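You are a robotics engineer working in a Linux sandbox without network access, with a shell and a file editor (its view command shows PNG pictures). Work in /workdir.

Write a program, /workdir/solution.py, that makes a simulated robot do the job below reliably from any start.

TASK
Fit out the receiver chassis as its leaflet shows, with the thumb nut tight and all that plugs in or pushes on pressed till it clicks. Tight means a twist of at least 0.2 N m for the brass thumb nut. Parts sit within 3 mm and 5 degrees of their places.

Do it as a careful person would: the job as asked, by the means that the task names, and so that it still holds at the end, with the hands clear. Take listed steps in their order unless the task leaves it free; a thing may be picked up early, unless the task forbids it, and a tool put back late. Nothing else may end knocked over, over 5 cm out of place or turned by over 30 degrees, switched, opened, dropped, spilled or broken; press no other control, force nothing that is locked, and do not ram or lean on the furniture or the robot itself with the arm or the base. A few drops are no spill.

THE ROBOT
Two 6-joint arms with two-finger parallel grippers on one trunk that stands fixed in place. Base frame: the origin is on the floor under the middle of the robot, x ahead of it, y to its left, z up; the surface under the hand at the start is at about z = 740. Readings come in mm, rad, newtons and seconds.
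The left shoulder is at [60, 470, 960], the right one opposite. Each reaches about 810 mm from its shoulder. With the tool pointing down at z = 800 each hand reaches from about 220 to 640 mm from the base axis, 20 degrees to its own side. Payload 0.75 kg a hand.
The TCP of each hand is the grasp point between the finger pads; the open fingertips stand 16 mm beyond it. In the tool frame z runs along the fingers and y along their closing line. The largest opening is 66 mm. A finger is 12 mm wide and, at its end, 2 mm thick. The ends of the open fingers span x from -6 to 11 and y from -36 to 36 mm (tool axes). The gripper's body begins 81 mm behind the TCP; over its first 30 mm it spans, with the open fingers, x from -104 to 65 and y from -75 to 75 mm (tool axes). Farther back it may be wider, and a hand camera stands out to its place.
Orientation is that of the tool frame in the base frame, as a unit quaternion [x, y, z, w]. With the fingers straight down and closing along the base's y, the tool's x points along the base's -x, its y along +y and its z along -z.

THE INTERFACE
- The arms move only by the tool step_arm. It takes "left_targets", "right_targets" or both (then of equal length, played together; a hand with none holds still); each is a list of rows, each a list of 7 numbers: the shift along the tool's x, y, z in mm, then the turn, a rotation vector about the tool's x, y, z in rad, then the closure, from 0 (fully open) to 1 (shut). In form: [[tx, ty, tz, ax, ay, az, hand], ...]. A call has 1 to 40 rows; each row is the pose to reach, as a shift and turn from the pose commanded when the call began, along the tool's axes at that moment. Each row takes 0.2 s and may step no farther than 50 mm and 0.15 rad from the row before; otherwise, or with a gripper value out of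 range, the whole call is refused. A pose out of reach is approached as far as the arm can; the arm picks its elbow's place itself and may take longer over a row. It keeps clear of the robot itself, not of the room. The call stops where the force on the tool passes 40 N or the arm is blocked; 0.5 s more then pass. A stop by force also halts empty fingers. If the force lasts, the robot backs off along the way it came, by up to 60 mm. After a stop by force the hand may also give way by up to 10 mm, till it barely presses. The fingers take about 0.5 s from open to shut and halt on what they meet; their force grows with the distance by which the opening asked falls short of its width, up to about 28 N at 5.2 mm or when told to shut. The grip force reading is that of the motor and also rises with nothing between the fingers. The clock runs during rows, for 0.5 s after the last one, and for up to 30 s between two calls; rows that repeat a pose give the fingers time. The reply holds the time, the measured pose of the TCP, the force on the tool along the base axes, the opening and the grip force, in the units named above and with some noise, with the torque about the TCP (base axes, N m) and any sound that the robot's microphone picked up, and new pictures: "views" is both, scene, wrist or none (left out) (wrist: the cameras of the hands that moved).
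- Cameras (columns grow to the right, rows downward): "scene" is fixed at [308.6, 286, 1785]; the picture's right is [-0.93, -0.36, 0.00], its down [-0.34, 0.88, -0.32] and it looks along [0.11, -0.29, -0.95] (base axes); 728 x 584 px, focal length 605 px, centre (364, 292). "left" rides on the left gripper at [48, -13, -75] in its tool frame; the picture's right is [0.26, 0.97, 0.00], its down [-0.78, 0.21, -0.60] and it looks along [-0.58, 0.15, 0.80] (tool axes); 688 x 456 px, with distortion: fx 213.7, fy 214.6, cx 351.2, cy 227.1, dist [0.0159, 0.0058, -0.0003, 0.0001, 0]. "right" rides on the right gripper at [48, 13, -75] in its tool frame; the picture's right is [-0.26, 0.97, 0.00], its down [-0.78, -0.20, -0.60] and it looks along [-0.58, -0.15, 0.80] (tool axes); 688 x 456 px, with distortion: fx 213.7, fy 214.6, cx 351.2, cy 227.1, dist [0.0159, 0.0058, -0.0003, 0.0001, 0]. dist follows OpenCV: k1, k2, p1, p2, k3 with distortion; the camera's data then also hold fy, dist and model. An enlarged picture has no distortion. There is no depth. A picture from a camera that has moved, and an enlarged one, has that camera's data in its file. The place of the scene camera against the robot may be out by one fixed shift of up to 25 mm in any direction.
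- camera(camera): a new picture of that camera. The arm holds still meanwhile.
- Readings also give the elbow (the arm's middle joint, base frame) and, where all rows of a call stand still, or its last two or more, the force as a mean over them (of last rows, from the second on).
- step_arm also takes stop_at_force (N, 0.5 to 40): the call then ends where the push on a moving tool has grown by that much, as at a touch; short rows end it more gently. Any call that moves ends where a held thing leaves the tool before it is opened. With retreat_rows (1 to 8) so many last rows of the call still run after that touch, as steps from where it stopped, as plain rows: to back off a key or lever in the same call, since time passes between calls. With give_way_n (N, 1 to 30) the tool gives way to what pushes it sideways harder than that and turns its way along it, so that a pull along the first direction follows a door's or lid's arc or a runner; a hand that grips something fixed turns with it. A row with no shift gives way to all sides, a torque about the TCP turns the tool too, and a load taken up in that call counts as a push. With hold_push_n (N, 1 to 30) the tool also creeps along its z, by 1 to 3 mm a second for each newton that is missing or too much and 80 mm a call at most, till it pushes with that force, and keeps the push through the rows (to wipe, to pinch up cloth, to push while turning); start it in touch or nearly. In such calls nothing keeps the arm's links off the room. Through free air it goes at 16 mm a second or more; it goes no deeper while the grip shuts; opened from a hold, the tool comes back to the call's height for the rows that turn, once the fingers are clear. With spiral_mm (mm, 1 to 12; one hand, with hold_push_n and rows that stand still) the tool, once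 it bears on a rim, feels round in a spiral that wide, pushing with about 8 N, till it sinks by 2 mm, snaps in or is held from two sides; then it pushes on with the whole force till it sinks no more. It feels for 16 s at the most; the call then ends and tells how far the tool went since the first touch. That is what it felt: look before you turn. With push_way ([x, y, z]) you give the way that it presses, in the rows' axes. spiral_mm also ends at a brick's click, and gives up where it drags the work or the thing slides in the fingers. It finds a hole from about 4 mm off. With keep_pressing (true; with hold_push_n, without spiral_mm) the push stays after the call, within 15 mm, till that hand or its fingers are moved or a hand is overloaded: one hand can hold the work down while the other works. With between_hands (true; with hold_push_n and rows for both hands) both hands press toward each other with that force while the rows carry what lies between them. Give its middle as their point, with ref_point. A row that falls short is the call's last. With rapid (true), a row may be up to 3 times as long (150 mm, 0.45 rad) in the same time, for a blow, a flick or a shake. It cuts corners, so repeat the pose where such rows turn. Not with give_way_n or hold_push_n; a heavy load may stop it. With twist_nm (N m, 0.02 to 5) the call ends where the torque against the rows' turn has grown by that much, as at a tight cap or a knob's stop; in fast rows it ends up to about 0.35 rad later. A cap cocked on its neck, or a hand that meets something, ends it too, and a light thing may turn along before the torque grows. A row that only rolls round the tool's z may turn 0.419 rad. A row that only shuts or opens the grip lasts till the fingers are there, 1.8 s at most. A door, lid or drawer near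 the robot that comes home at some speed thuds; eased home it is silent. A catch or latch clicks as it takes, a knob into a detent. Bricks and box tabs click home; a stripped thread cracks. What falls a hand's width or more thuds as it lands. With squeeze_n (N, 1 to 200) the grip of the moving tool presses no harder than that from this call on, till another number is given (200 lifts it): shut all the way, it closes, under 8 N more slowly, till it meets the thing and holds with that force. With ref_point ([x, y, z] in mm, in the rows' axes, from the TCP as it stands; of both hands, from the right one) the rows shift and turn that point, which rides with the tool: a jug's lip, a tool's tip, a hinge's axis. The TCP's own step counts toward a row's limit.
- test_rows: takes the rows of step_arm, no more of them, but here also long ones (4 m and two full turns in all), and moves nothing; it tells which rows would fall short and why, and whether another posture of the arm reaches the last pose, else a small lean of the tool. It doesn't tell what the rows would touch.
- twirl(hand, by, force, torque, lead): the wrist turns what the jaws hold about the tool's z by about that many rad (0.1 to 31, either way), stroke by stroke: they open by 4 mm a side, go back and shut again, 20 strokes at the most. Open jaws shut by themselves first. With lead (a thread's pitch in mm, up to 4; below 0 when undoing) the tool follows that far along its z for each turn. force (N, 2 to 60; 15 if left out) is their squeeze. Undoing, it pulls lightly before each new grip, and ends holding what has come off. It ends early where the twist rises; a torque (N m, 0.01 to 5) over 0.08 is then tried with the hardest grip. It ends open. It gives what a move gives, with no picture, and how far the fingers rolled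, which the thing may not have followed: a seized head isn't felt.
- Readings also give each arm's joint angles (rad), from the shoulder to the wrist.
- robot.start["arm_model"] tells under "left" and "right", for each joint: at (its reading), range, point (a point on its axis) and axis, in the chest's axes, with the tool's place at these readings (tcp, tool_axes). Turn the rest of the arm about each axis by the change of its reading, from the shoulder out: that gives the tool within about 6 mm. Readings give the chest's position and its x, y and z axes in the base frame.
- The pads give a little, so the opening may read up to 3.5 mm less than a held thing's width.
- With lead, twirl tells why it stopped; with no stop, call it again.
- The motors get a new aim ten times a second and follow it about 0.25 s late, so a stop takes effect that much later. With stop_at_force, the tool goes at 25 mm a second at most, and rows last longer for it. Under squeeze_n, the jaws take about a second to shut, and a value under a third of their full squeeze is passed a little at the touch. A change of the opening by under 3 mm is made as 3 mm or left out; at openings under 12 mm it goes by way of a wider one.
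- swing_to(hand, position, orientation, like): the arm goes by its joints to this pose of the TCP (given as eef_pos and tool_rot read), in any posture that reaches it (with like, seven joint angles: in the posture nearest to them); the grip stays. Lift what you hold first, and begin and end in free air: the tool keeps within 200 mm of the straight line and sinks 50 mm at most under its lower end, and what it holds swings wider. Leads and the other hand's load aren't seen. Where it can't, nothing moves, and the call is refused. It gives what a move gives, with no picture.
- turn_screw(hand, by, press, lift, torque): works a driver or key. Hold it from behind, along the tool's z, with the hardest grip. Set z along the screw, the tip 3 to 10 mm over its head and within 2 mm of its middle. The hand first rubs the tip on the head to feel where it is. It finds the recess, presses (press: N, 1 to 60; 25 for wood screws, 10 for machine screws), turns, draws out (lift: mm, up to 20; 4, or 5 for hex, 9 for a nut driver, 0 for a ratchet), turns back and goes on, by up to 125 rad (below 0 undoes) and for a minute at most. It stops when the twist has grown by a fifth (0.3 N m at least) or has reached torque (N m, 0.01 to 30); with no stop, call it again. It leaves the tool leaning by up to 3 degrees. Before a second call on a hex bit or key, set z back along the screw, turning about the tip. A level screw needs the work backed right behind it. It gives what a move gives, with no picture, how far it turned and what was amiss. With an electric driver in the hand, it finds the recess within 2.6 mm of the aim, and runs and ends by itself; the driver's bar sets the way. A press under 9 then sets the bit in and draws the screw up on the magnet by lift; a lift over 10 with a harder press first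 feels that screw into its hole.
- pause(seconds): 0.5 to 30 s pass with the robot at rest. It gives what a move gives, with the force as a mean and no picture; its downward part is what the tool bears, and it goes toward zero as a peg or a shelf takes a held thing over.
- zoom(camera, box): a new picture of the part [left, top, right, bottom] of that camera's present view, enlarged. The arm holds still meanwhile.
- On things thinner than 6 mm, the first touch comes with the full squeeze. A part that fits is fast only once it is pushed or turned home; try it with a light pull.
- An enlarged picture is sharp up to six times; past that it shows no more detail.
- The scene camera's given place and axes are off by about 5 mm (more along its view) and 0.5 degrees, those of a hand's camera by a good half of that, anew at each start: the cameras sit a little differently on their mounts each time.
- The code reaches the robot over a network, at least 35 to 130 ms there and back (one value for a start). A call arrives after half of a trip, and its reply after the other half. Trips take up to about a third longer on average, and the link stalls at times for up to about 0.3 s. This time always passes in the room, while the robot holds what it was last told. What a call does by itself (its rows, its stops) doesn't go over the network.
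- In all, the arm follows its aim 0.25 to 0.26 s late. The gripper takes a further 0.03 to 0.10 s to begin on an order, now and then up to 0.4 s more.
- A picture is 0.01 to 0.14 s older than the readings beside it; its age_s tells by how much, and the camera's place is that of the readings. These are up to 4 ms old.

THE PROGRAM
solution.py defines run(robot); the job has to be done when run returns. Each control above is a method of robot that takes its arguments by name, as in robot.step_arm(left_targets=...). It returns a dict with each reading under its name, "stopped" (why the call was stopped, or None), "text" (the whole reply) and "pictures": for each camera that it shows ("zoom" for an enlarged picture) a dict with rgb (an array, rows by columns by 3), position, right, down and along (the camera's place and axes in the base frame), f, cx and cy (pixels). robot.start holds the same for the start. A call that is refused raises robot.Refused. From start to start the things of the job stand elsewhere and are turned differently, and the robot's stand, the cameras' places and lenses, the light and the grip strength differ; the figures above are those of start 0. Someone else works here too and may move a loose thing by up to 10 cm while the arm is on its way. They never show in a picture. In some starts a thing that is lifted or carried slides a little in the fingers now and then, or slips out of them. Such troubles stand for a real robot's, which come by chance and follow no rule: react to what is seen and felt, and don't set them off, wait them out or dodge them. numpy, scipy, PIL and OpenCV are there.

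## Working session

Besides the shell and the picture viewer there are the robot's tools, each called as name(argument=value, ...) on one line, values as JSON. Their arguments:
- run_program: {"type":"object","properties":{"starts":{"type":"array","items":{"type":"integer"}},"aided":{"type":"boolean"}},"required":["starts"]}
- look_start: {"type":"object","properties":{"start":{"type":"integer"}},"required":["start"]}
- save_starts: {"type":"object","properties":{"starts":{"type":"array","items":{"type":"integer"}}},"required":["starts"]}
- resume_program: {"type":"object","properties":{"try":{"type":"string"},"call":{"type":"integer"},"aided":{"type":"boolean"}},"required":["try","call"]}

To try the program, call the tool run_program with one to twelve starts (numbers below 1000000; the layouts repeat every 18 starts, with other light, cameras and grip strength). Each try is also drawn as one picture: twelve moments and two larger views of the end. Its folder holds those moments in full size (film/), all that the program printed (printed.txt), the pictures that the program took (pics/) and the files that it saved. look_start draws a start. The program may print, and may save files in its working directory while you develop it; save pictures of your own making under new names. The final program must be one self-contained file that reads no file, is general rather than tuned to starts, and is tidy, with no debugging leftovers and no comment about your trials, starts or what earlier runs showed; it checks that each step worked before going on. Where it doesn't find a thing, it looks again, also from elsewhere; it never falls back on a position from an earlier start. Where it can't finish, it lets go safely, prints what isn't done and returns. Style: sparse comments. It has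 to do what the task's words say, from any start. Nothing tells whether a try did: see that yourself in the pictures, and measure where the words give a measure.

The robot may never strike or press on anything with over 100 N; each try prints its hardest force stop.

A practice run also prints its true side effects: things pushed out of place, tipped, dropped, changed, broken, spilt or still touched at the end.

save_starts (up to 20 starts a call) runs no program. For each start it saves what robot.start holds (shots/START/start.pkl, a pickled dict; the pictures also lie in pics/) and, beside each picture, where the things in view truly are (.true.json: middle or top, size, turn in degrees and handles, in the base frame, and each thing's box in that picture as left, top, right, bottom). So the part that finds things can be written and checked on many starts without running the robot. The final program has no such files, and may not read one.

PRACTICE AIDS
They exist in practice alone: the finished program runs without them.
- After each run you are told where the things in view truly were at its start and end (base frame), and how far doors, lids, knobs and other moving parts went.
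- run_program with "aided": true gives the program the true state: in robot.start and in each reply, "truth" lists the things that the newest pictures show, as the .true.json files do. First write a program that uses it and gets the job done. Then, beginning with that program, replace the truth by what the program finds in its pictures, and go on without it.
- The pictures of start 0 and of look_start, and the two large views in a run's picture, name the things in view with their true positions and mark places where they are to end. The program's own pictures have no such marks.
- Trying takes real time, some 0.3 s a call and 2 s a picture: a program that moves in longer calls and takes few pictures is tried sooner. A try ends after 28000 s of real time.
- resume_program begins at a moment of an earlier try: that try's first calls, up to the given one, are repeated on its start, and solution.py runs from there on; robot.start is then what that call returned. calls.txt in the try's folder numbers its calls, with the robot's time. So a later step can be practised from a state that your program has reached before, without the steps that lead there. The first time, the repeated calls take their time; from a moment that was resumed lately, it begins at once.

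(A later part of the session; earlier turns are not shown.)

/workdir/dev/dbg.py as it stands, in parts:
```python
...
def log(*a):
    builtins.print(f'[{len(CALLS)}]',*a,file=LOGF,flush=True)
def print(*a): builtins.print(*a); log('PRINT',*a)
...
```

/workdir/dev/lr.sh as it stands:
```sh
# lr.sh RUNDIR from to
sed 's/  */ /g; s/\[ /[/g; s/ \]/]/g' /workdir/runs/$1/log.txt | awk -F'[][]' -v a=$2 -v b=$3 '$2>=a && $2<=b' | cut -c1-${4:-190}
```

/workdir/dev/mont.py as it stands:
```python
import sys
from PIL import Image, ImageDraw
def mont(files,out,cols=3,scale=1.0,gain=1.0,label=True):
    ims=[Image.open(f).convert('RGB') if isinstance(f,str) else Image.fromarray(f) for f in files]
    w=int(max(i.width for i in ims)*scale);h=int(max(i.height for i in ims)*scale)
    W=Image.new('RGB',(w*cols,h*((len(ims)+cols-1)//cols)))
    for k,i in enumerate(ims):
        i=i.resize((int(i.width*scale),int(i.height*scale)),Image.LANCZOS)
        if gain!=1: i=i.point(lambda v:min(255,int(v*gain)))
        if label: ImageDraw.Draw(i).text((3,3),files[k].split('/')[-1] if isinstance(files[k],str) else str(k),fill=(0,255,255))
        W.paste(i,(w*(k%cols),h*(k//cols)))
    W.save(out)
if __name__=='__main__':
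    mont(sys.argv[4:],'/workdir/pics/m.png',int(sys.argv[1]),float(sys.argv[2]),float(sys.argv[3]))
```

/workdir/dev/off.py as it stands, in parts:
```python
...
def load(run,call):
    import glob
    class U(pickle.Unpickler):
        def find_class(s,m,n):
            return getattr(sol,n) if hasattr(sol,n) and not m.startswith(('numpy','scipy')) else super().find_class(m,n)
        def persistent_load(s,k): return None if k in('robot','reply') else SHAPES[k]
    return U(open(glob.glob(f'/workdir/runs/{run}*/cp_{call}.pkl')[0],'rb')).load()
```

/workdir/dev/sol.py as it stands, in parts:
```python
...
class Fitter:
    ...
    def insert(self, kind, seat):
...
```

```bash
cd /workdir; cat dev/dbg.py; cat dev/off.py; cat dev/x.sh; cat dev/full.py; cat dev/vl.py; ls runs/033_start35 | head -30; tail -40 runs/033_start35/log.txt
```

```text
# ---- development only
import pickle, time, os, sys, glob, types, builtins
sys.path.insert(0,'/workdir/dev')
np.set_printoptions(precision=1,suppress=True,linewidth=220,floatmode='maxprec')
LOGF=open('log.txt','w'); CALLS=[]; LOOKS=[]; MOVES=[]; VERB=False
def log(*a):
    builtins.print(f'[{len(CALLS)}]',*a,file=LOGF,flush=True)
def print(*a): builtins.print(*a); log('PRINT',*a)
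class Spy:
    def __init__(s,robot): s.r=robot; s.start=robot.start; s.Refused=robot.Refused
    def __getattr__(s,name):
        f=getattr(s.r,name)
        def call(**kw):
            try: r=f(**kw)
            except s.r.Refused as e:
                log('REFUSED',name,e); raise
            CALLS.append((name,kw,{k:v for k,v in r.items() if k!='pictures'}))
            extra=[l for l in r['text'].split('\n') if l.strip() and not l.startswith(('t:','left_','right_','chest','left joints','right joints'))]
            if name not in('zoom','camera') and (r['stopped'] or [l for l in extra if 'picture' not in l.lower()]): log('  *','|'.join(extra)[:160])
            return r
        return call
_look=World.look
def look(self,arm,watch=None,doubt=None,**kw):
    t0=arm.tool; h0=arm.grasp; p0=watch and watch.place; c0=self.chassis
    fit=_look(self,arm,watch,doubt,**kw)
    d=gap(arm.tool,t0)
    s=f'look {arm.side[0]} ov {fit.support(self.others(arm.held)):.2f} ch {fit.support(self.aboard):.2f}/{fit.count(self.aboard)} d {norm(d[:3]):.1f} {norm(d[3:])*1e3:.0f}'
    if self.chassis is not c0: s+=f' CHASSIS {gap(self.chassis,c0)[[0,1,5]]*[1,1,1e3]}'
    if arm.held:
        p=arm.held; g=gap(inverse(h0)@arm.hold@pose((0,0,p.pivot)),pose((0,0,p.pivot))); s+=f' | held {fit.support([p]):.2f}/{fit.count([p])} {g[:3]} {(g[3:5]*1e3).round()}'+(' REHOLD' if arm.grasp is not h0 else '')
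    if watch: s+=f' | {watch.kind} {fit.support([watch]):.2f}/{fit.count([watch])} d {gap(watch.place,p0)[:3]}'
    low=[f'{p.kind} {fit.support([p]):.2f}/{fit.count([p])}' for p in self.loose if p is not watch and p is not arm.held and fit.count([p])>30 and fit.support([p])<.25]
    if low: s+=' LOW '+','.join(low)
    log(s)
    LOOKS.append(dict(call=len(CALLS),pic=max(glob.glob(f'pics/*_{arm.side}.png'),key=lambda f:int(f[5:].split('_')[0]),default=None),side=arm.side,camera=fit.camera,mount=arm.mount,opening=arm.opening,bodies=[(b.kind,b.place.copy()) for b in self.parts],held=arm.held and self.parts.index(arm.held),watch=watch and self.parts.index(watch),good=fit.good,chassis=self.chassis,tool=arm.tool,
      sup=[(b.kind,b.seat,fit.support([b]),fit.count([b]),norm(b.foot-fit.camera[:3,3])) for b in self.parts]))
    return fit
World.look=look
def st(A,tag=''):
    T=A.tool
    s=f'{tag} F {A.force} op {A.opening:.1f}'
    if A.held: P=T@A.hold; s+=f' foot {P[:3,3]} lean {(P[:2,2]*1e3).round()}'
    else: s+=f' tcp {T[:3,3]}'
    log(s)
def spy(cls,name,f,before=None):
    old=getattr(cls,name)
    def new(self,*a,**k):
        if before: before(self,*a,**k)
        n=len(CALLS); r=old(self,*a,**k)
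        if f: f(self,r,len(CALLS)-n,*a,**k)
        return r
    setattr(cls,name,new)
def miss(A,T,p): return apply(A.tool,p)-apply(T,p)
spy(Arm,'settle',lambda A,r,n,T,p,*a,**k: log('  settle',n,miss(A,T,p)))
spy(Arm,'bear',lambda A,r,n,q,p,f,*a,**k: st(A,f'  bear {f}'))
spy(Arm,'jaws',lambda A,r,n,*a,**k: st(A,'  jaws'))
spy(Arm,'lower',lambda A,r,n,T,p,e,s: log(f'  lower ({e:.1f}) n {n}',miss(A,T,p),A.force))
spy(Arm,'nudge',lambda A,r,n,*a,**k: VERB and st(A,'    nudge'))
spy(Fitter,'take',None,lambda J,p,m: log('=====',p.kind,m.seat,m.arm.side,'t%.0f %+.0f %+.0f c%.0f'%(np.degrees(np.arccos(-m.hold[2,2])),np.degrees(m.taking-m.arm.bearing(p.foot)),np.degrees(m.setting-m.arm.bearing(m.foot)),m.cost),p.foot,m.foot))
TQ=[]
spy(Arm,'twist',lambda A,r,n,*a: TQ.append('%d'%(100*r)))
def _tq(tag):
    if TQ: log('  TORQUE',' '.join(TQ)); TQ.clear()
spy(Fitter,'round_nut',lambda J,r,n,*a: log('  h %.1f'%r),lambda J,*a: _tq(''))
spy(Fitter,'draw_tight',lambda J,r,n,*a: (_tq(''),log('TIGHT %.2f'%r,n,'grip',max(c[2].get('left_grasp_force',0) for c in CALLS[-n:]))))
spy(Fitter,'start_nut',lambda J,r,n,*a: log('STARTNUT %.1f'%r))
spy(Fitter,'press_on_top',None,lambda J,p: log('TOPPRESS',p.kind))
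spy(Fitter,'begin',lambda J,r,n: checkpoint(J))
spy(Fitter,'fit',lambda J,r,n,k,s: (log('DONE',k,s,n),checkpoint(J)))
def _sv(W,r,n): log('SURVEY',W.chassis[:2,3],'%.3f'%np.arctan2(W.chassis[1,0],W.chassis[0,0]),'missing',W.missing,'weak',[(p.kind,round(p.worth,2),p.foot[:2].round().tolist()) for p in W.loose if p.worth<.65])
spy(World,'survey',_sv)
spy(Fitter,'hunt',lambda J,r,n: n and log('HUNT',n,'missing',J.world.missing,[(p.kind,round(p.worth,2),p.foot[:2].round().tolist()) for p in J.world.loose if p.hidden]))
_send=Arm.send
def send(A,cmds,*a,**k):
    T0=A.tool; r=_send(A,cmds,*a,**k); f=sys._getframe(1); names=[]
    while f: names.append(f.f_code.co_name); f=f.f_back
    if 'lower' in names and A.held: MOVES.append(('nudge' in names,(A.tool@A.hold-T0@A.hold)[:3,3],(A.tool@A.hold)[:3,3],A.held.kind,A.force))
    return r
Arm.send=send
_run=run
def run(robot):
    try: (main if 'main' in globals() else _run)(Spy(robot))
    finally:
        log('END t',[c[2].get('t') for c in CALLS if c[2].get('t')][-1:],'cpu %.0f'%time.process_time())
        pickle.dump((CALLS,LOOKS),open('log.pkl','wb')); pickle.dump(MOVES,open('moves.pkl','wb'))
def _mod():
    m=types.ModuleType(__name__); m.__dict__.update(globals()); sys.modules[__name__]=m
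def checkpoint(state):
    _mod(); names={id(v):k for k,v in SHAPES.items()}
    class P(pickle.Pickler):
        def persistent_id(s,o):
            if isinstance(o,Spy): return 'robot'
            if isinstance(o,Round) and id(o) in names: return names[id(o)]
            if isinstance(o,dict) and 'pictures' in o and 'text' in o: return 'reply'
    with open(f'cp_{len(CALLS)}.pkl','wb') as f: P(f).dump(state)
def restore(robot,run,call):
    _mod()
    class U(pickle.Unpickler):
        def persistent_load(s,k): return robot if k=='robot' else robot.start if k=='reply' else SHAPES[k]
    CALLS.extend([('none',{},{})]*call)
    return U(open(f'/workdir/runs/{run}/cp_{call}.pkl','rb')).load()
def carry_on(J,most=99):
    for job in [j for s in STEPS for j in s if not any((p.kind,p.seat)==j and p.home for p in J.world.parts)][:most]: J.persist(*job)
    J.clear()
# offline: load a checkpoint with a dummy robot
import sys,pickle,types,os
sys.path.insert(0,'/workdir/dev')
os.environ.setdefault('OMP_NUM_THREADS','1')
import sol
from sol import *
np.set_printoptions(precision=1,suppress=True,linewidth=220,floatmode='maxprec')
def load(run,call):
    import glob
    class U(pickle.Unpickler):
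        def find_class(s,m,n):
            return getattr(sol,n) if hasattr(sol,n) and not m.startswith(('numpy','scipy')) else super().find_class(m,n)
        def persistent_load(s,k): return None if k in('robot','reply') else SHAPES[k]
    return U(open(glob.glob(f'/workdir/runs/{run}*/cp_{call}.pkl')[0],'rb')).load()
cd /workdir; cat src/*.py > dev/sol.py; cat src/*.py dev/dbg.py dev/$1.py > solution.py; python3 -c "import ast;ast.parse(open('solution.py').read())"

# view logged looks: vl.py run cols scale [-o overlay] [-c crop l,t,r,b] call...
import sys; sys.path.insert(0,'/workdir/dev')
from mfit import *
from mont import mont
a=sys.argv[1:]; over='-o' in a; a=[x for x in a if x!='-o']; crop=None
if '-c' in a: i=a.index('-c'); crop=list(map(int,a[i+1].split(','))); a=a[:i]+a[i+2:]
run='/workdir/runs/'+a[0]; cols=int(a[1]); sc=float(a[2])
C,L=pickle.load(open(run+'/log.pkl','rb')); ims=[]
for c in map(int,a[3:]):
    e=[l for l in L if l['call']<=c][-1]; v=View(loadpic(run+'/'+e['pic'])); hide_fingers(v,e['mount'],e['opening'])
    B=chassis_bodies(e['chassis'])+[Body(k,SHAPES[k],p) for k,p in e['bodies']]
    if over: im=draw(v,e['camera'],B,sc=sc,gain=1.4)[0]
    else: im=cv2.resize(np.clip(loadpic(run+'/'+e['pic'])['rgb']*1.4,0,255).astype(np.uint8),None,fx=sc,fy=sc,interpolation=cv2.INTER_CUBIC)
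    if crop: im=im[int(crop[1]*sc):int(crop[3]*sc),int(crop[0]*sc):int(crop[2]*sc)].copy()
    cv2.putText(im,str(e['call']),(4,24),0,.7,(0,255,0),2); ims.append(im)
mont(ims,'/workdir/pics/m.png',cols,1,1,False)
calls.txt
cp_23.pkl
cp_275.pkl
cp_306.pkl
cp_330.pkl
cp_351.pkl
cp_409.pkl
cp_437.pkl
cp_48.pkl
cp_499.pkl
cp_527.pkl
cp_550.pkl
cp_575.pkl
cp_602.pkl
cp_626.pkl
cp_650.pkl
cp_68.pkl
cp_696.pkl
cp_738.pkl
cp_765.pkl
cp_800.pkl
film
film.png
log.pkl
log.txt
moves.pkl
pics
printed.txt
solution.py
[855] look l ov 0.73 ch 0.73/438 d 0.3 1
[856] look l ov 0.77 ch 0.77/273 d 0.2 2
[857] look l ov 0.74 ch 0.74/83 d 0.2 1
[858] look l ov 0.70 ch 0.70/266 d 0.2 2
[859] look l ov 0.00 ch 0.00/0 d 0.2 1
[863] look r ov 0.72 ch 0.72/617 d 0.6 1
[864] look r ov 0.72 ch 0.72/395 d 0.5 1
[865] look r ov 0.77 ch 0.77/236 d 0.2 1
[866] look r ov 0.80 ch 0.80/57 d 0.1 1
[867] look r ov 0.63 ch 0.63/208 d 0.3 4
[868] look r ov 0.00 ch 0.00/0 d 0.2 3
[868] HUNT 15 missing ['red tube'] []
[868] PRINT red tube: the red tube is nowhere to be seen
[880] SURVEY [555.   24.6] 0.016 missing ['red tube'] weak []
[881] look l ov 0.75 ch 0.75/603 d 0.4 1
[882] look l ov 0.74 ch 0.74/439 d 0.2 1
[883] look l ov 0.77 ch 0.77/258 d 0.2 1
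[884] look l ov 0.74 ch 0.74/85 d 0.2 2
[885] look l ov 0.71 ch 0.71/260 d 0.2 2
[886] look l ov 0.00 ch 0.00/0 d 0.3 2
[889] look r ov 0.72 ch 0.72/604 d 0.3 1
[890] look r ov 0.72 ch 0.72/395 d 0.3 2
[891] look r ov 0.78 ch 0.78/235 d 0.5 1
[892] look r ov 0.80 ch 0.80/60 d 0.6 4
[893] look r ov 0.61 ch 0.61/203 d 0.9 4
[894] look r ov 0.00 ch 0.00/0 d 0.2 2
[894] HUNT 14 missing ['red tube'] []
[894] PRINT red tube: the red tube is nowhere to be seen
[906] SURVEY [555.   24.6] 0.016 missing ['red tube'] weak []
[907] look l ov 0.74 ch 0.74/615 d 0.4 2
[908] look l ov 0.73 ch 0.73/420 d 0.3 2
[909] look l ov 0.76 ch 0.76/274 d 0.4 1
[910] look l ov 0.72 ch 0.72/80 d 0.5 2
[911] look l ov 0.70 ch 0.70/258 d 0.4 2
[911] HUNT 5 missing [] [('red tube', np.float32(0.66), [790.0, 280.0])]
[911] ===== red tube ECH3 left t60 -20 +30 c4 [790.2 279.5 740. ] [553.8  98.6 788. ]
[912] look l ov 0.09 ch 0.00/0 d 0.1 2 | red tube 0.09/66 d [0. 0. 0.]
[912] PRINT red tube: the red tube isn't where it was
[912] PRINT Stopped: the red tube isn't where it was. Not done: red tube (ECH3)
[915] END t [1864.4] cpu 124
```

View /workdir/runs/033_start35/film.png

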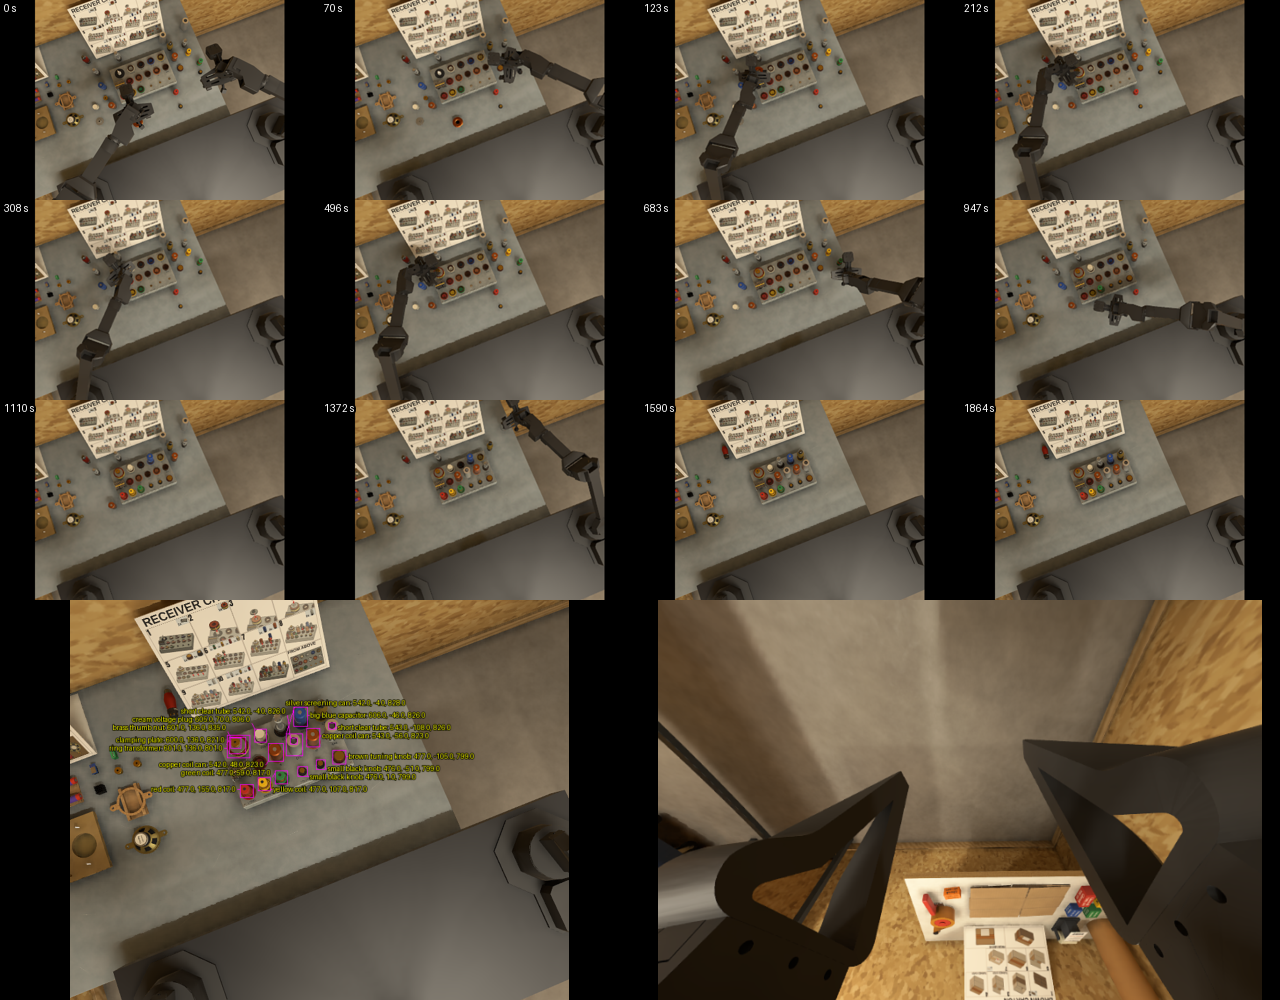

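```bash
cd /workdir; sh dev/lr.sh 033_start35 800 835; python3 dev/vl.py 033_start35 2 1 808 812 832 833 911 912
```

```text
[800] look r ov 0.70 ch 0.70/595 d 0.1 1 | yellow tube 0.69/79 d [0.2 0.6 -0.8]
[800] DONE yellow tube AZ1 35
[800] ===== red tube ECH3 left t40 +0 -20 c2 [760.4 282.8 740.] [554.1 98.5 788.]
[804] look l ov 0.63 ch 0.00/0 d 0.8 2 | red tube 0.63/102 d [0.2 -0.2 -0.]
[805] settle 1 [-0.8 0.1 -1.1]
[806] look l ov 0.64 ch 0.00/0 d 0.0 1 | red tube 0.64/132 d [0.3 0.1 -0.]
[810] settle 4 [0.2 -0.5 -0.8]
[811] jaws F [4.9 -0.8 0.3] op 21.0 tcp [759.3 283.2 826.4]
[812] look l ov 0.00 ch 0.00/0 d 0.1 0 | held 0.67/119 [-0.4 0.5 -0.] [-13. 12.]
[813] * stopped in row 4 (left hand): the held thing left the tool; the commanded pose is now the measured one
[813] PRINT red tube: the arm was stopped in row 4 (left hand): the held thing left the tool; the commanded pose is now the measured one
[826] SURVEY [555. 24.6] 0.016 missing ['red tube'] weak []
[827] look l ov 0.74 ch 0.74/606 d 0.8 2
[828] look l ov 0.72 ch 0.72/450 d 0.1 1
[829] look l ov 0.77 ch 0.77/270 d 0.3 2
[830] look l ov 0.74 ch 0.74/84 d 0.3 1
[831] look l ov 0.71 ch 0.71/266 d 0.2 2
[832] look l ov 0.00 ch 0.00/0 d 0.3 2
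```

View /workdir/pics/m.png

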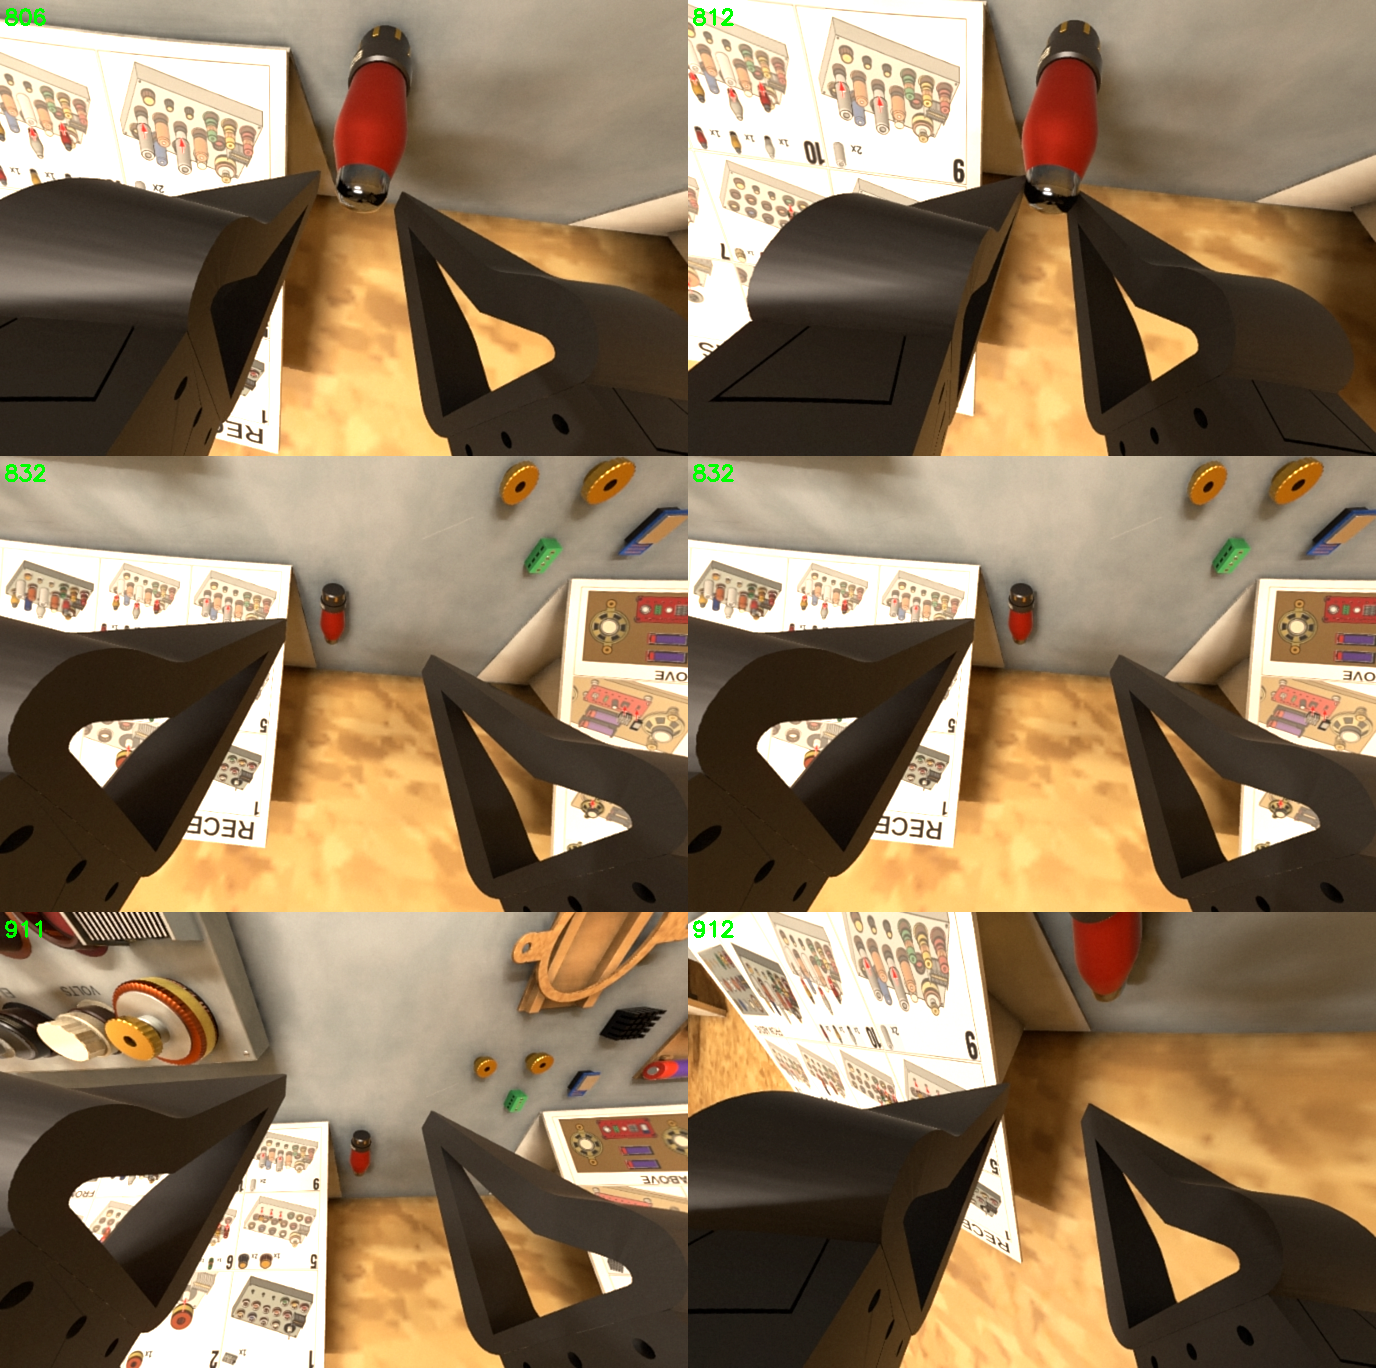

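```bash
cd /workdir; cat dev/q3.py; python3 dev/q3.py 033; sh dev/lr.sh 033_start40 400 450; ls runs/033_start40/pics | awk -F_ '{print $2}' | sort | uniq -c; cat dev/t_mem.py; cat dev/mfit.py | head -60
```

```text
import sys,glob; sys.path.insert(0,'/workdir/dev')
from off import *
for run in sorted(glob.glob('/workdir/runs/'+sys.argv[1]+'*')):
    C,L=pickle.load(open(run+'/log.pkl','rb'))
    for n,(name,kw,r) in enumerate(C):
        if r.get('stopped') and 'left the tool' in r['stopped']:
            side='left' if 'left_targets' in kw else 'right'; rows=np.array(kw[side+'_targets']); p=C[n-1][2]; 
            j=max(i for i in range(n) if C[i][0]=='step_arm' and C[i][2][side+'_opening']>C[i+1][2].get(side+'_opening',99)+5) 
            print(run[-7:],n+1,'since grip',n-j-1,r['stopped'][:22],'rows',len(rows),'len',np.linalg.norm(rows[:,:3],axis=1)[[0,-1]],'from',np.array(p[side+'_eef_pos']),'to',np.array(r[side+'_eef_pos']),'op',p[side+'_opening'],r[side+'_opening'],'dt %.1f'%(r['t']-p['t']))
start35 813 since grip 0 stopped in row 4 (left rows 22 len [ 21.1 281. ] from [749.3 287.7 856.4] to [751.1 284.6 933.9] op 21.0 0.0 dt 2.4
start38 774 since grip 0 stopped in row 5 (righ rows 5 len [23.6 42.4] from [ 691.2 -142.   836.6] to [ 689.  -141.3  855.5] op 21.3 0.0 dt 1.6
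start39 753 since grip 0 stopped in row 5 (righ rows 5 len [27.5 46. ] from [ 646.9 -199.4  829. ] to [ 646.  -199.8  849.3] op 21.5 0.0 dt 1.5
start40 415 since grip 0 stopped in row 9 (left rows 15 len [ 10.7 176.1] from [ 340.8 -172.6  778.2] to [ 418.1 -134.9  838.8] op 30.6 0.0 dt 2.9
start44 69 since grip 0 stopped in row 5 (left rows 5 len [20.  38.3] from [514.9 120.5 761.2] to [513.3 120.2 784.9] op 23.7 0.0 dt 2.3
start45 467 since grip 0 stopped in row 5 (left rows 40 len [ 19.2 298. ] from [576.5 236.7 833.7] to [578.5 236.4 921. ] op 30.7 0.0 dt 2.9
start48 612 since grip 0 stopped in row 5 (righ rows 5 len [11.7 30.4] from [ 630.9 -309.4  817.4] to [ 630.1 -308.8  841.7] op 21.0 0.0 dt 1.5
start49 71 since grip 0 stopped in row 8 (left rows 35 len [ 20.  309.8] from [384.5 325.3 788.7] to [389.4 324.6 880.3] op 16.7 0.0 dt 2.7
[400] bear 10 F [-1.6 -1.9 14.9] op 18.9 foot [482.4 -50. 791.2] lean [5. 11.]
[401] bear 13 F [-1. -1.4 16.1] op 18.9 foot [482.2 -50.1 791.1] lean [7. 14.]
[402] * heard: snap
[402] bear 16 F [1.2 0.7 18.] op 18.9 foot [482.6 -50. 790.6] lean [8. 14.]
[403] bear 0 F [0.9 1.3 -0.3] op 18.9 foot [482.2 -49.6 790.3] lean [10. 18.]
[404] jaws F [1. 1.8 -0.4] op 30.9 tcp [482.3 -50.1 813.2]
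[405] look r ov 0.77 ch 0.79/523 d 0.3 1 | black knob 0.94/61 d [0.3 0.1 -0.1]
[405] DONE black knob tone 26
[405] ===== brown knob tuning left t40 +0 +0 c13 [340.6 -183. 740.] [482.6 -103.6 790.]
[409] look l ov 0.85 ch 0.85/12 d 1.0 5 | brown knob 0.91/94 d [0.2 -0.9 -0.]
[409] settle 0 [0.1 -0.6 0.2]
[410] look l ov 0.83 ch 0.99/2 d 0.2 2 | brown knob 0.82/108 d [0.2 -0.3 0.]
[412] settle 2 [0.2 -0.2 -1.3]
[413] jaws F [-0.7 2.5 1.9] op 30.6 tcp [340.1 -182.2 760.6]
[414] look l ov 0.73 ch 0.73/10 d 0.4 2 | held 0.87/76 [-0.1 0.2 0.1] [-1. 3.]
[415] * stopped in row 9 (left hand): the held thing left the tool; the commanded pose is now the measured one
[415] PRINT brown knob: the arm was stopped in row 9 (left hand): the held thing left the tool; the commanded pose is now the measured one
[428] SURVEY [547. 27.1] 0.012 missing ['brown knob'] weak []
[429] look l ov 0.72 ch 0.72/474 d 0.2 3
[430] look l ov 0.72 ch 0.71/301 d 0.3 1
[431] look l ov 0.80 ch 0.77/280 d 0.5 3
[432] look l ov 0.79 ch 0.66/85 d 0.4 1
[433] look l ov 0.78 ch 0.74/253 d 0.3 1
[434] look l ov 0.81 ch 0.00/0 d 0.3 2
[438] look r ov 0.76 ch 0.74/511 d 0.7 3
[439] look r ov 0.75 ch 0.75/416 d 0.6 1
[440] look r ov 0.76 ch 0.77/183 d 0.3 2
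[441] look r ov 0.76 ch 0.83/51 d 0.3 1
[442] look r ov 0.77 ch 0.78/249 d 0.3 2
[443] look r ov 0.70 ch 0.00/0 d 0.3 2
[443] HUNT 15 missing ['brown knob'] []
[443] PRINT brown knob: the brown knob is nowhere to be seen
     92 left.json
     92 left.png
     36 right.json
     36 right.png
      8 scene.json
      8 scene.png
     63 zoom.json
     63 zoom.png
import sys,glob,resource,time; sys.path.insert(0,'/workdir/dev')
from mfit import *
class R:
    def __init__(s,run): s.z=sorted(glob.glob(run+'/pics/*_zoom.png')); s.s=sorted(glob.glob(run+'/pics/*_scene.png'))[1]
    def camera(s,**k): return dict(pictures=dict(scene=loadpic(s.s)))
    def zoom(s,**k): return dict(pictures=dict(zoom=loadpic(s.z.pop(0))))
print('base',resource.getrusage(0).ru_maxrss//1024)
w=World(R('/workdir/runs/'+sys.argv[1])); w.survey()
print('peak',resource.getrusage(0).ru_maxrss//1024,'cpu',time.process_time(),w.missing,w.chassis[:3,3])
# dev: bundle fit of chassis model over scene mosaics
import sys; sys.path.insert(0,'/workdir/dev')
from tl import *
from sol import *
def mview(c,scale=1):
    R=c['R']; return View(dict(rgb=c['rgb'],f=c['f'],cx=c['cx'],cy=c['cy'],position=c['position'],right=R[:,0],down=R[:,1],along=R[:,2]))
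def draw(view,camera,bodies,chosen=None,sc=1,gain=1.3,spacing=5,meas=None):
    o=Outline(view,camera,bodies,range(len(bodies)) if chosen is None else chosen,spacing)
    im=np.clip(view.rgb*gain,0,255).astype(np.uint8)
    if sc!=1: im=cv2.resize(im,None,fx=sc,fy=sc,interpolation=cv2.INTER_CUBIC)
    px=view.pixels(apply(inverse(camera),o.world(bodies)))
    for p,s in zip((px+.5)*sc-.5,o.step): cv2.circle(im,(int(p[0]*16),int(p[1]*16)),12,(0,255,255) if s.any() else (255,0,255),-1,cv2.LINE_AA,4)
    return im,px
def camfit(view,camera,bodies,chosen,reaches):
    for reach in reaches:
        o=Outline(view,camera,bodies,chosen)
        for it in range(3):
            X=o.world(bodies); P=apply(inverse(camera),X); px=view.pixels(P)
            r,w=o.measure(px,reach)
            g=np.einsum('ni,nij->nj',o.normal,view.slopes(P))@camera[:3,:3].T
            J=-np.c_[g,np.cross(X-camera[:3,3],g)]
            d=np.zeros(6)
            for k in range(5):
                W=w/(1+((r-J@d)/(reach/3))**2)**2
                d=np.linalg.solve(J.T@(J*W[:,None])+1e-6*np.eye(6),J.T@(W*r))
            camera=nudged(camera,d)
    return camera,o,r-J@d,w,g
```

View /workdir/runs/033_start40/film.png

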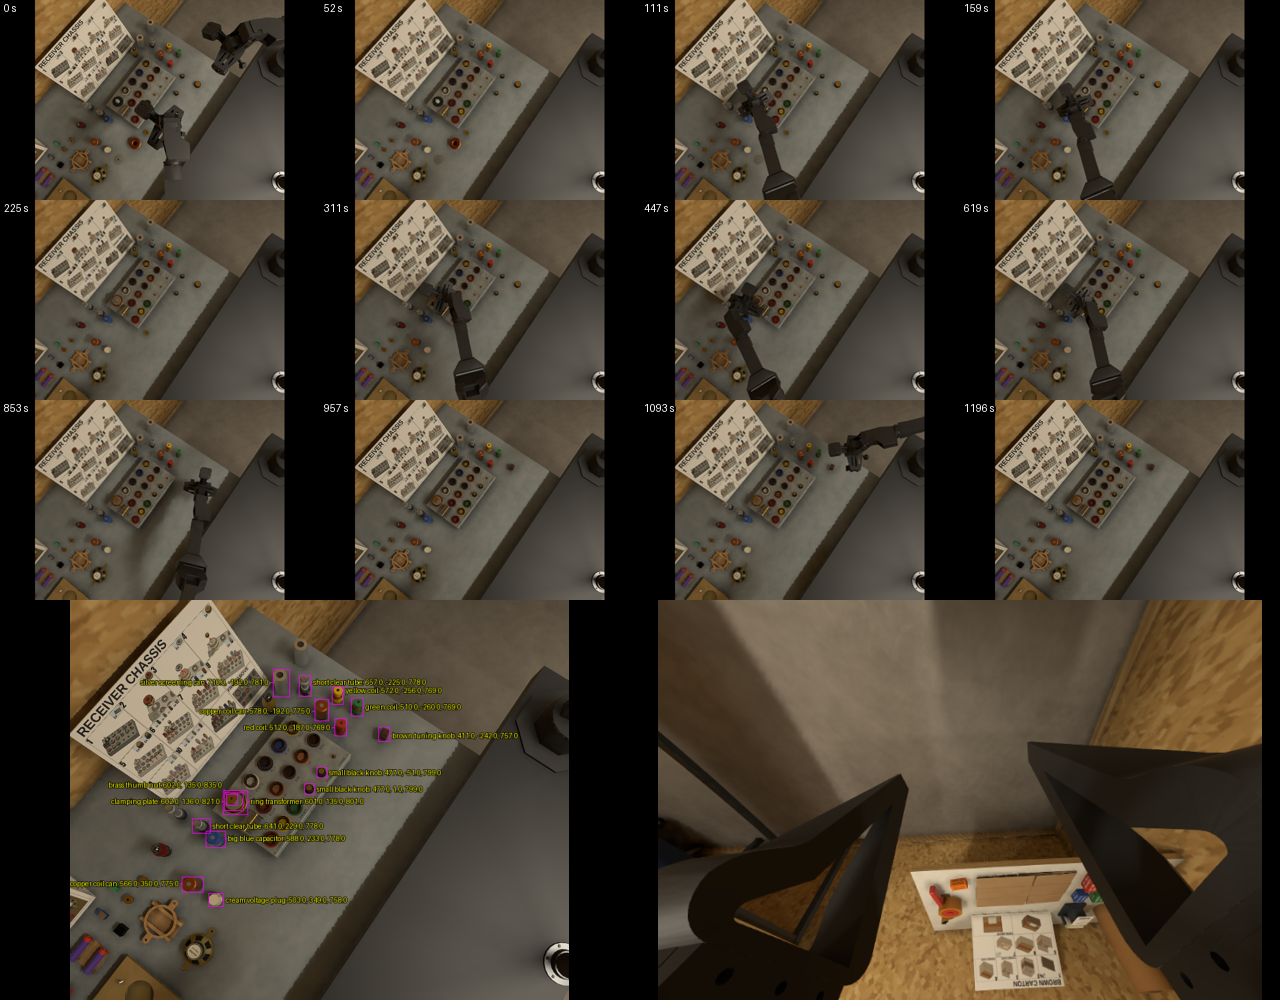

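```bash
cd /workdir; for d in runs/031_* runs/032_* runs/033_*; do echo -n "${d:5} : "; awk '/=====/{k=$3" "$4; n=$1} /REHOLD/{ s=$0; sub(/.*held/,"",s); printf "%s %s %s |", $1,k,s} /left the tool; the commanded pose is now the measured one$/&&/\*/{printf "%s DROP %s |",$1,k} /isn.t where|has moved/{printf "%s MOVED %s |",$1,k}' $d/log.txt | tr -s ' ' | sed 's/REHOLD//g' | cut -c1-420; echo; done; diff <(sed -n '/def take(self, part/,/def bring/p' runs/032_start20/solution.py) <(sed -n '/def take(self, part/,/def bring/p' runs/033_start35/solution.py)
```

```text
031_start19 : [531] voltage plug 0.44/92 [-0.1 -0. 0.3] [-3. 16.]  |[582] yellow coil 0.45/184 [-0. -0.1 0.3] [-11. -16.]  |[776] screen EF1 0.41/152 [-0.3 -0.1 0.4] [ 7. -3.]  |[777] screen EF1 0.45/153 [-0.2 0. 0. ] [-1. -3.]  |

031_start25 : [585] voltage plug 0.37/89 [-3. -0.2 1.2] [ -4. -79.]  |

031_start26 : [79] plate post 0.55/57 [ 1.1 -0.2 -0. ] [-1. 7.]  |[80] plate post 0.46/57 [ 0.2 0.5 -0.7] [ 1. -64.]  |[118] plate post 0.45/58 [ 2.7 0.1 -0.1] [ 5. 96.]  |[144] nut post 0.41/35 [ 5.6 0.4 -1.7] [ 1. 38.]  |[595] voltage plug 0.26/119 [-1.1 0.3 0. ] [ 3. 86.]  |[597] voltage plug 0.29/124 [-4.2 -0.1 2.3] [ -1. -171.]  |[599] voltage plug 0.36/116 [ 2.4 -0.1 -1.8] [-5. 91.]  |[601] voltage plug 0.39/121 [ 2.3 -0. -0

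031_start31 : [58] plate post 0.33/55 [4.1 0.8 0.2] [-4. 24.]  |[60] plate post 0.40/51 [-3.4 -0.5 -0.3] [ 0. -29.]  |[408] MOVED black knob |[510] voltage plug 0.40/88 [ 0.1 -0.2 -0. ] [-7. 4.]  |[736] screen EF1 0.36/173 [-0.2 -0.1 0.3] [1. 2.]  |

032_start20 : [391] yellow coil 0.42/194 [ 0.2 -0.1 0.7] [-12. -5.]  |

032_start21 : 
032_start22 : [67] nut post 0.43/34 [ 1.3 0.1 -1.1] [ 1. 55.]  |[502] copper can 0.60/126 [-0.1 0.1 0.1] [12. 6.]  |

032_start23 : 
032_start24 : [345] MOVED brown knob |[471] yellow coil 0.38/195 [ 0.7 -0.1 0.9] [-14. -15.]  |[591] copper can 0.62/124 [0.6 0. 0.7] [-12. 1.]  |[613] short tube 0.62/159 [ 0.6 -0.1 -0.2] [ 1. -63.]  |[800] red tube 0.55/103 [-0.1 0.2 -0. ] [ 8. -3.]  |

032_start27 : 
032_start28 : [73] nut post 0.38/32 [ 0.2 -0.5 2.3] [ -0. -190.]  |[614] short tube 0.35/176 [-0.1 0.1 -4.9] [-1. -3.]  |[736] tall tube 0.72/191 [ 0.1 0.2 -0.2] [-14. -44.]  |

032_start29 : [83] nut post 0.40/34 [-0.4 -0.1 -2.8] [ 1. -64.]  |[561] copper can 0.59/133 [-0.3 -0. -0. ] [5. 8.]  |[712] tall tube 0.62/173 [-1. 0.2 -1.6] [-26. 23.]  |

032_start30 : 
032_start32 : 
032_start33 : 
032_start34 : [76] nut post 0.34/34 [-0.2 -0.1 -0. ] [ 1. -5.]  |[298] black knob 0.37/48 [ 1.7 -0.1 2.2] [ 4. -5.]  |[393] yellow coil 0.45/184 [-0.2 -0. 0. ] [-3. -3.]  |[565] screen EF1 0.42/170 [-1.8 -0. -9. ] [ -5. -31.]  |

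033_start35 : [54] plate post 0.70/58 [-1.6 0.2 -0.3] [-1. 5.]  |[74] nut post 0.56/34 [-1.2 -0. 0.4] [ 4. -149.]  |[419] green coil 0.44/113 [ 1.2 -0. -2.9] [5. 0.]  |[438] MOVED yellow coil |[659] screen EF1 0.53/174 [-2.6 -0.4 0.7] [-2. 1.]  |[813] DROP red tube |[912] MOVED red tube |[912] MOVED red tube |

033_start36 : [35] transformer post 0.59/188 [ 0.4 0.1 -2.6] [-2. -2.]  |[56] plate post 0.53/53 [-0.1 0.3 0.2] [-6. 75.]  |[57] plate post 0.75/54 [-0.8 -0.1 -0.7] [ 7. -54.]  |[75] nut post 0.50/31 [ 0.2 0. -0.2] [ 2. -91.]  |[543] MOVED red coil |[637] copper can 0.71/114 [ 0.3 0. -2. ] [-2. -4.]  |[754] screen EF2 0.56/164 [0.8 0.1 1. ] [-12. -11.]  |

033_start37 : [52] plate post 0.64/57 [ 0.1 0.6 -0.6] [-4. 61.]  |[75] nut post 0.51/29 [-0.6 -0. 0.4] [ 2. -129.]  |[76] nut post 0.63/29 [ 1.9 0.3 -1.6] [ -3. 109.]  |[452] MOVED red coil |

033_start38 : [57] plate post 0.48/54 [-1.3 0.3 0. ] [-1. 1.]  |[82] nut post 0.61/33 [-0. -0. 0.1] [ 2. -114.]  |[84] nut post 0.74/31 [ 0.5 -0. -0.3] [-0. 98.]  |[774] DROP yellow tube |[795] yellow tube 0.66/117 [-1.2 0.1 -0.7] [ -1. -22.]  |

033_start39 : [34] transformer post 0.47/195 [-0.9 0. -2.7] [ -1. -59.]  |[74] nut post 0.56/34 [-1.3 -0.1 1.1] [ 3. -131.]  |[75] nut post 0.70/32 [ 0.9 0.1 -0.8] [ -2. 118.]  |[359] voltage plug 0.54/82 [ 1. 0.1 -0.1] [-2. 32.]  |[547] copper can 0.41/123 [ 0.1 -0. -3.2] [ 0. -4.]  |[589] short tube 0.51/170 [ 0. 0.3 -1.1] [ 4. -83.]  |[753] DROP yellow tube |[811] red tube 0.61/106 [ 1.2 -0.1 1.9] [ 7. -13.]  |

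033_start40 : [55] plate post 0.68/57 [ 0. 0.5 -0.4] [-8. 57.]  |[57] plate post 0.72/56 [-1.8 -0.3 -0.3] [ 10. -49.]  |[78] MOVED nut post |[92] MOVED nut None |[110] nut post 0.40/33 [ 0.2 -0.1 -0. ] [ -1. -88.]  |[415] DROP brown knob |

033_start43 : [59] plate post 0.68/54 [-1.3 0.3 -0.7] [-1. -6.]  |[79] nut post 0.55/34 [-0.8 -0.2 0.2] [ 5. -126.]  |[80] nut post 0.70/34 [ 0.5 0.1 -0.5] [-6. 97.]  |[390] yellow coil 0.47/192 [-0.4 -0.2 -1.5] [ 5. -5.]  |

033_start44 : [49] plate post 0.56/55 [ 0.7 0.6 -0.7] [ 5. 79.]  |[50] plate post 0.70/55 [-2.3 -0.3 0.1] [ 4. -71.]  |[69] DROP nut post |[89] nut post 0.45/34 [0.6 0.1 0.5] [ -0. -113.]  |[121] nut post 0.55/36 [ 0. 0.1 -2.5] [ 2. -35.]  |

033_start45 : [55] plate post 0.59/56 [-1.4 0.4 -0.2] [-9. 1.]  |[82] nut post 0.50/32 [-0.2 -0. 0.6] [ 5. -124.]  |[358] voltage plug 0.64/95 [ 0.2 -0.1 -0.1] [ -6. -35.]  |[359] voltage plug 0.66/95 [0.6 0.2 0.3] [ 1. 53.]  |[467] DROP capacitor 32uF |

033_start48 : [56] plate post 0.70/56 [-0.5 0.2 -0.7] [ 1. -1.]  |[73] nut post 0.52/30 [-0.5 -0.1 -0.1] [ 1. -148.]  |[74] nut post 0.67/29 [ 0.7 0.1 -0.5] [ 0. 136.]  |[299] MOVED black knob |[612] DROP short tube |[684] screen EF2 0.50/180 [ 0.7 -0.1 1.2] [-15. -14.]  |

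033_start49 : [26] MOVED transformer post |[70] plate post 0.58/61 [-0.1 0.5 -0.2] [-6. 77.]  |[71] DROP plate post |[90] plate post 0.55/55 [-1.5 0.2 -0.4] [-4. 11.]  |[596] short tube 0.56/172 [ 0.8 0.1 -2.5] [ -2. -15.]  |[692] screen EF2 0.60/164 [ 1.2 -0. 0.8] [-1. -9.]  |

033_start50 : [60] plate post 0.62/58 [-0.6 -0. 0.8] [-7. 98.]  |[62] plate post 0.68/61 [-0.5 0.2 -0.9] [ 6. -99.]  |[390] voltage plug 0.56/93 [ 0.4 -0. 0.9] [7. 9.]  |[402] voltage plug 0.55/99 [ 1.1 0.2 -0.3] [ 2. 107.]  |[670] screen EF1 0.52/170 [-2.8 0.1 1. ] [-18. 7.]  |[790] red tube 0.53/102 [0. 0.1 0.2] [ 4. -3.]  |
```

```bash
cd /workdir; for d in runs/032_* runs/033_*; do echo -n "${d:5} : "; awk '/=====/{k=$3" "$4; t=$7; f=1} /jaws/&&f{f=0; if(k~/tube/){s=$0; sub(/.*op /,"",s); split(s,a," "); z=a[length(a)]; printf "%s %s op%s z%s | ",substr(k,1,1),t,a[1],z}} /left the tool; the commanded pose is now the measured one$/&&/\*/{printf "DROP %s | ",k}' $d/log.txt; echo; done; sh dev/lr.sh 033_start38 762 776;  python3 dev/vl.py 033_start38 3 1 -c 200,0,520,300 773 794 795; python3 - <<'E'
import pickle,sys
sys.path.insert(0,'dev')
from off import *
for run,c in (('033_start38',774),('033_start39',753),('033_start48',612),('033_start44',69)):
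    C,L=pickle.load(open(f'runs/{run}/log.pkl','rb'))
    for n in (c-2,c-1):
        r=C[n][2]; side='left' if 'left_targets' in C[n][1] else 'right'
        print(run,n+1,r['t'],r[side+'_opening'],r[side+'_grasp_force'],r[side+'_ft_force'],r[side+'_eef_pos'])
E
```

```text
032_start20 : s t35 op21.9 z817.6] | s t30 op21.9 z818.1] | t t45 op22.3 z843.2] | y t40 op20.9 z] | r t25 op21.4 z826.2] | 
032_start21 : s t40 op21.0 z820.2] | s t30 op22.5 z] | t t45 op23.7 z841.7] | y t30 op21.2 z833.4] | r t30 op22.7 z824.8] | 
032_start22 : s t35 op21.6 z817.6] | s t30 op21.3 z818.8] | t t45 op23.4 z841.8] | y t50 op20.7 z835.3] | r t30 op22.4 z825.4] | 
032_start23 : s t35 op22.7 z816.6] | s t30 op22.0 z817.8] | t t45 op22.3 z842.6] | y t30 op21.2 z832.5] | r t25 op23.0 z823.8] | 
032_start24 : s t30 op22.7 z816.8] | s t30 op21.8 z818.8] | t t45 op22.7 z] | y t30 op21.0 z834.5] | r t30 op22.7 z823.9] | 
032_start27 : 
032_start28 : s t35 op21.2 z818.4] | s t30 op21.4 z818.6] | t t45 op23.2 z841.4] | y t30 op21.2 z833.2] | r t30 op22.8 z823.3] | 
032_start29 : s t35 op21.4 z819.5] | s t30 op22.6 z816.8] | t t45 op22.3 z842.6] | y t30 op21.1 z833.8] | r t30 op22.1 z825.8] | 
032_start30 : 
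032_start32 : 
032_start33 : s t30 op22.2 z817.3] | s t30 op21.4 z818.8] | t t45 op22.6 z843.8] | y t55 op20.6 z830.9] | r t30 op22.9 z823.3] | 
032_start34 : s t35 op21.6 z818.9] | s t30 op22.4 z816.8] | t t45 op23.5 z841.7] | y t45 op22.1 z831.3] | r t30 op22.4 z823.8] | 
033_start35 : s t35 op22.1 z818.2] | s t30 op21.6 z] | t t55 op22.2 z842.6] | y t30 op20.5 z836.6] | r t40 op21.0 z826.4] | DROP red tube | 
033_start36 : s t35 op21.8 z816.7] | s t30 op22.2 z817.2] | t t45 op22.6 z842.6] | y t50 op20.7 z831.1] | r t30 op22.6 z824.1] | 
033_start37 : s t35 op22.2 z815.9] | s t30 op22.2 z816.4] | t t50 op23.0 z840.4] | y t30 op21.1 z833.3] | r t40 op23.0 z] | 
033_start38 : s t35 op22.1 z817.1] | s t30 op22.6 z816.4] | t t45 op22.1 z] | y t40 op21.3 z831.8] | DROP yellow tube | y t45 op20.7 z832.6] | r t25 op21.7 z826.1] | 
033_start39 : s t35 op22.5 z816.2] | s t30 op22.0 z816.8] | t t45 op22.8 z842.2] | y t30 op21.5 z832.4] | DROP yellow tube | y t30 op20.8 z835.3] | r t30 op22.0 z827.6] | 
033_start40 : DROP brown knob | 
033_start43 : s t35 op21.2 z818.4] | s t30 op22.0 z817.9] | t t45 op22.3 z844.4] | y t50 op20.9 z832.2] | r t35 op23.0 z] | 
033_start44 : DROP nut post | s t50 op21.0 z817.7] | s t30 op22.3 z816.6] | t t45 op23.3 z841.4] | t t30 op22.9 z843.7] | y t30 op20.6 z834.7] | r t30 op23.1 z823.9] | 
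033_start45 : DROP capacitor 32uF | s t40 op22.5 z816.4] | s t30 op21.4 z818.6] | t t45 op22.5 z842.1] | y t45 op20.7 z832.1] | r t35 op22.7 z824.5] | 
033_start48 : s t35 op21.9 z818.5] | s t30 op21.0 z819.6] | DROP short tube | s t30 op21.8 z] | t t50 op21.6 z844.7] | y t30 op21.3 z835.5] | r t30 op22.7 z823.3] | 
033_start49 : DROP plate post | s t35 op22.0 z816.7] | s t30 op22.3 z817.7] | t t45 op22.6 z842.2] | y t50 op21.7 z830.7] | r t30 op22.3 z] | 
033_start50 : s t40 op23.0 z816.2] | s t30 op22.3 z816.9] | t t45 op23.2 z841.5] | y t30 op21.0 z832.7] | r t25 op21.9 z825.7] | 
[762] look l ov 0.71 ch 0.72/336 d 0.7 2 | tall tube 0.74/113 d [0.4 0. -0.1]
[762] DONE tall tube EL3 42
[762] ===== yellow tube AZ1 right t40 +0 +0 c1 [699.1 -125.9 740.] [616.8 -98.9 788.]
[766] look r ov 0.63 ch 0.00/0 d 1.3 3 | yellow tube 0.63/73 d [0.5 -0.5 -0.]
[769] settle 3 [-1.9 -0. -1.6]
[770] look r ov 0.64 ch 0.00/0 d 0.1 1 | yellow tube 0.64/131 d [0.6 0.3 -0.]
[772] settle 2 [-0.9 0.4 -1.]
[773] jaws F [-2. -0.9 2.4] op 21.3 tcp [697.7 -127.4 831.8]
[774] * stopped in row 5 (right hand): the held thing left the tool; the commanded pose is now the measured one
[774] PRINT yellow tube: the arm was stopped in row 5 (right hand): the held thing left the tool; the commanded pose is now the measured one
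033_start38 773 1486.9 21.3 29.2 [-2.0, -0.9, 2.4] [691.2, -142.0, 836.6]
033_start38 774 1488.5 0.0 20.4 [-0.9, 0.1, -2.6] [689.0, -141.3, 855.5]
033_start39 752 1486.0 21.5 33.2 [1.1, -0.3, 4.4] [646.9, -199.4, 829.0]
033_start39 753 1487.5 0.0 24.8 [1.1, -0.8, -2.0] [646.0, -199.8, 849.3]
033_start48 611 1352.2 21.0 33.1 [4.9, 0.3, -0.9] [630.9, -309.4, 817.4]
033_start48 612 1353.7 0.0 26.0 [-0.1, 0.0, -2.8] [630.1, -308.8, 841.7]
033_start44 68 173.2 23.7 32.5 [0.2, -0.2, 3.4] [514.9, 120.5, 761.2]
033_start44 69 175.5 0.0 25.3 [0.6, -0.3, 0.4] [513.3, 120.2, 784.9]
```

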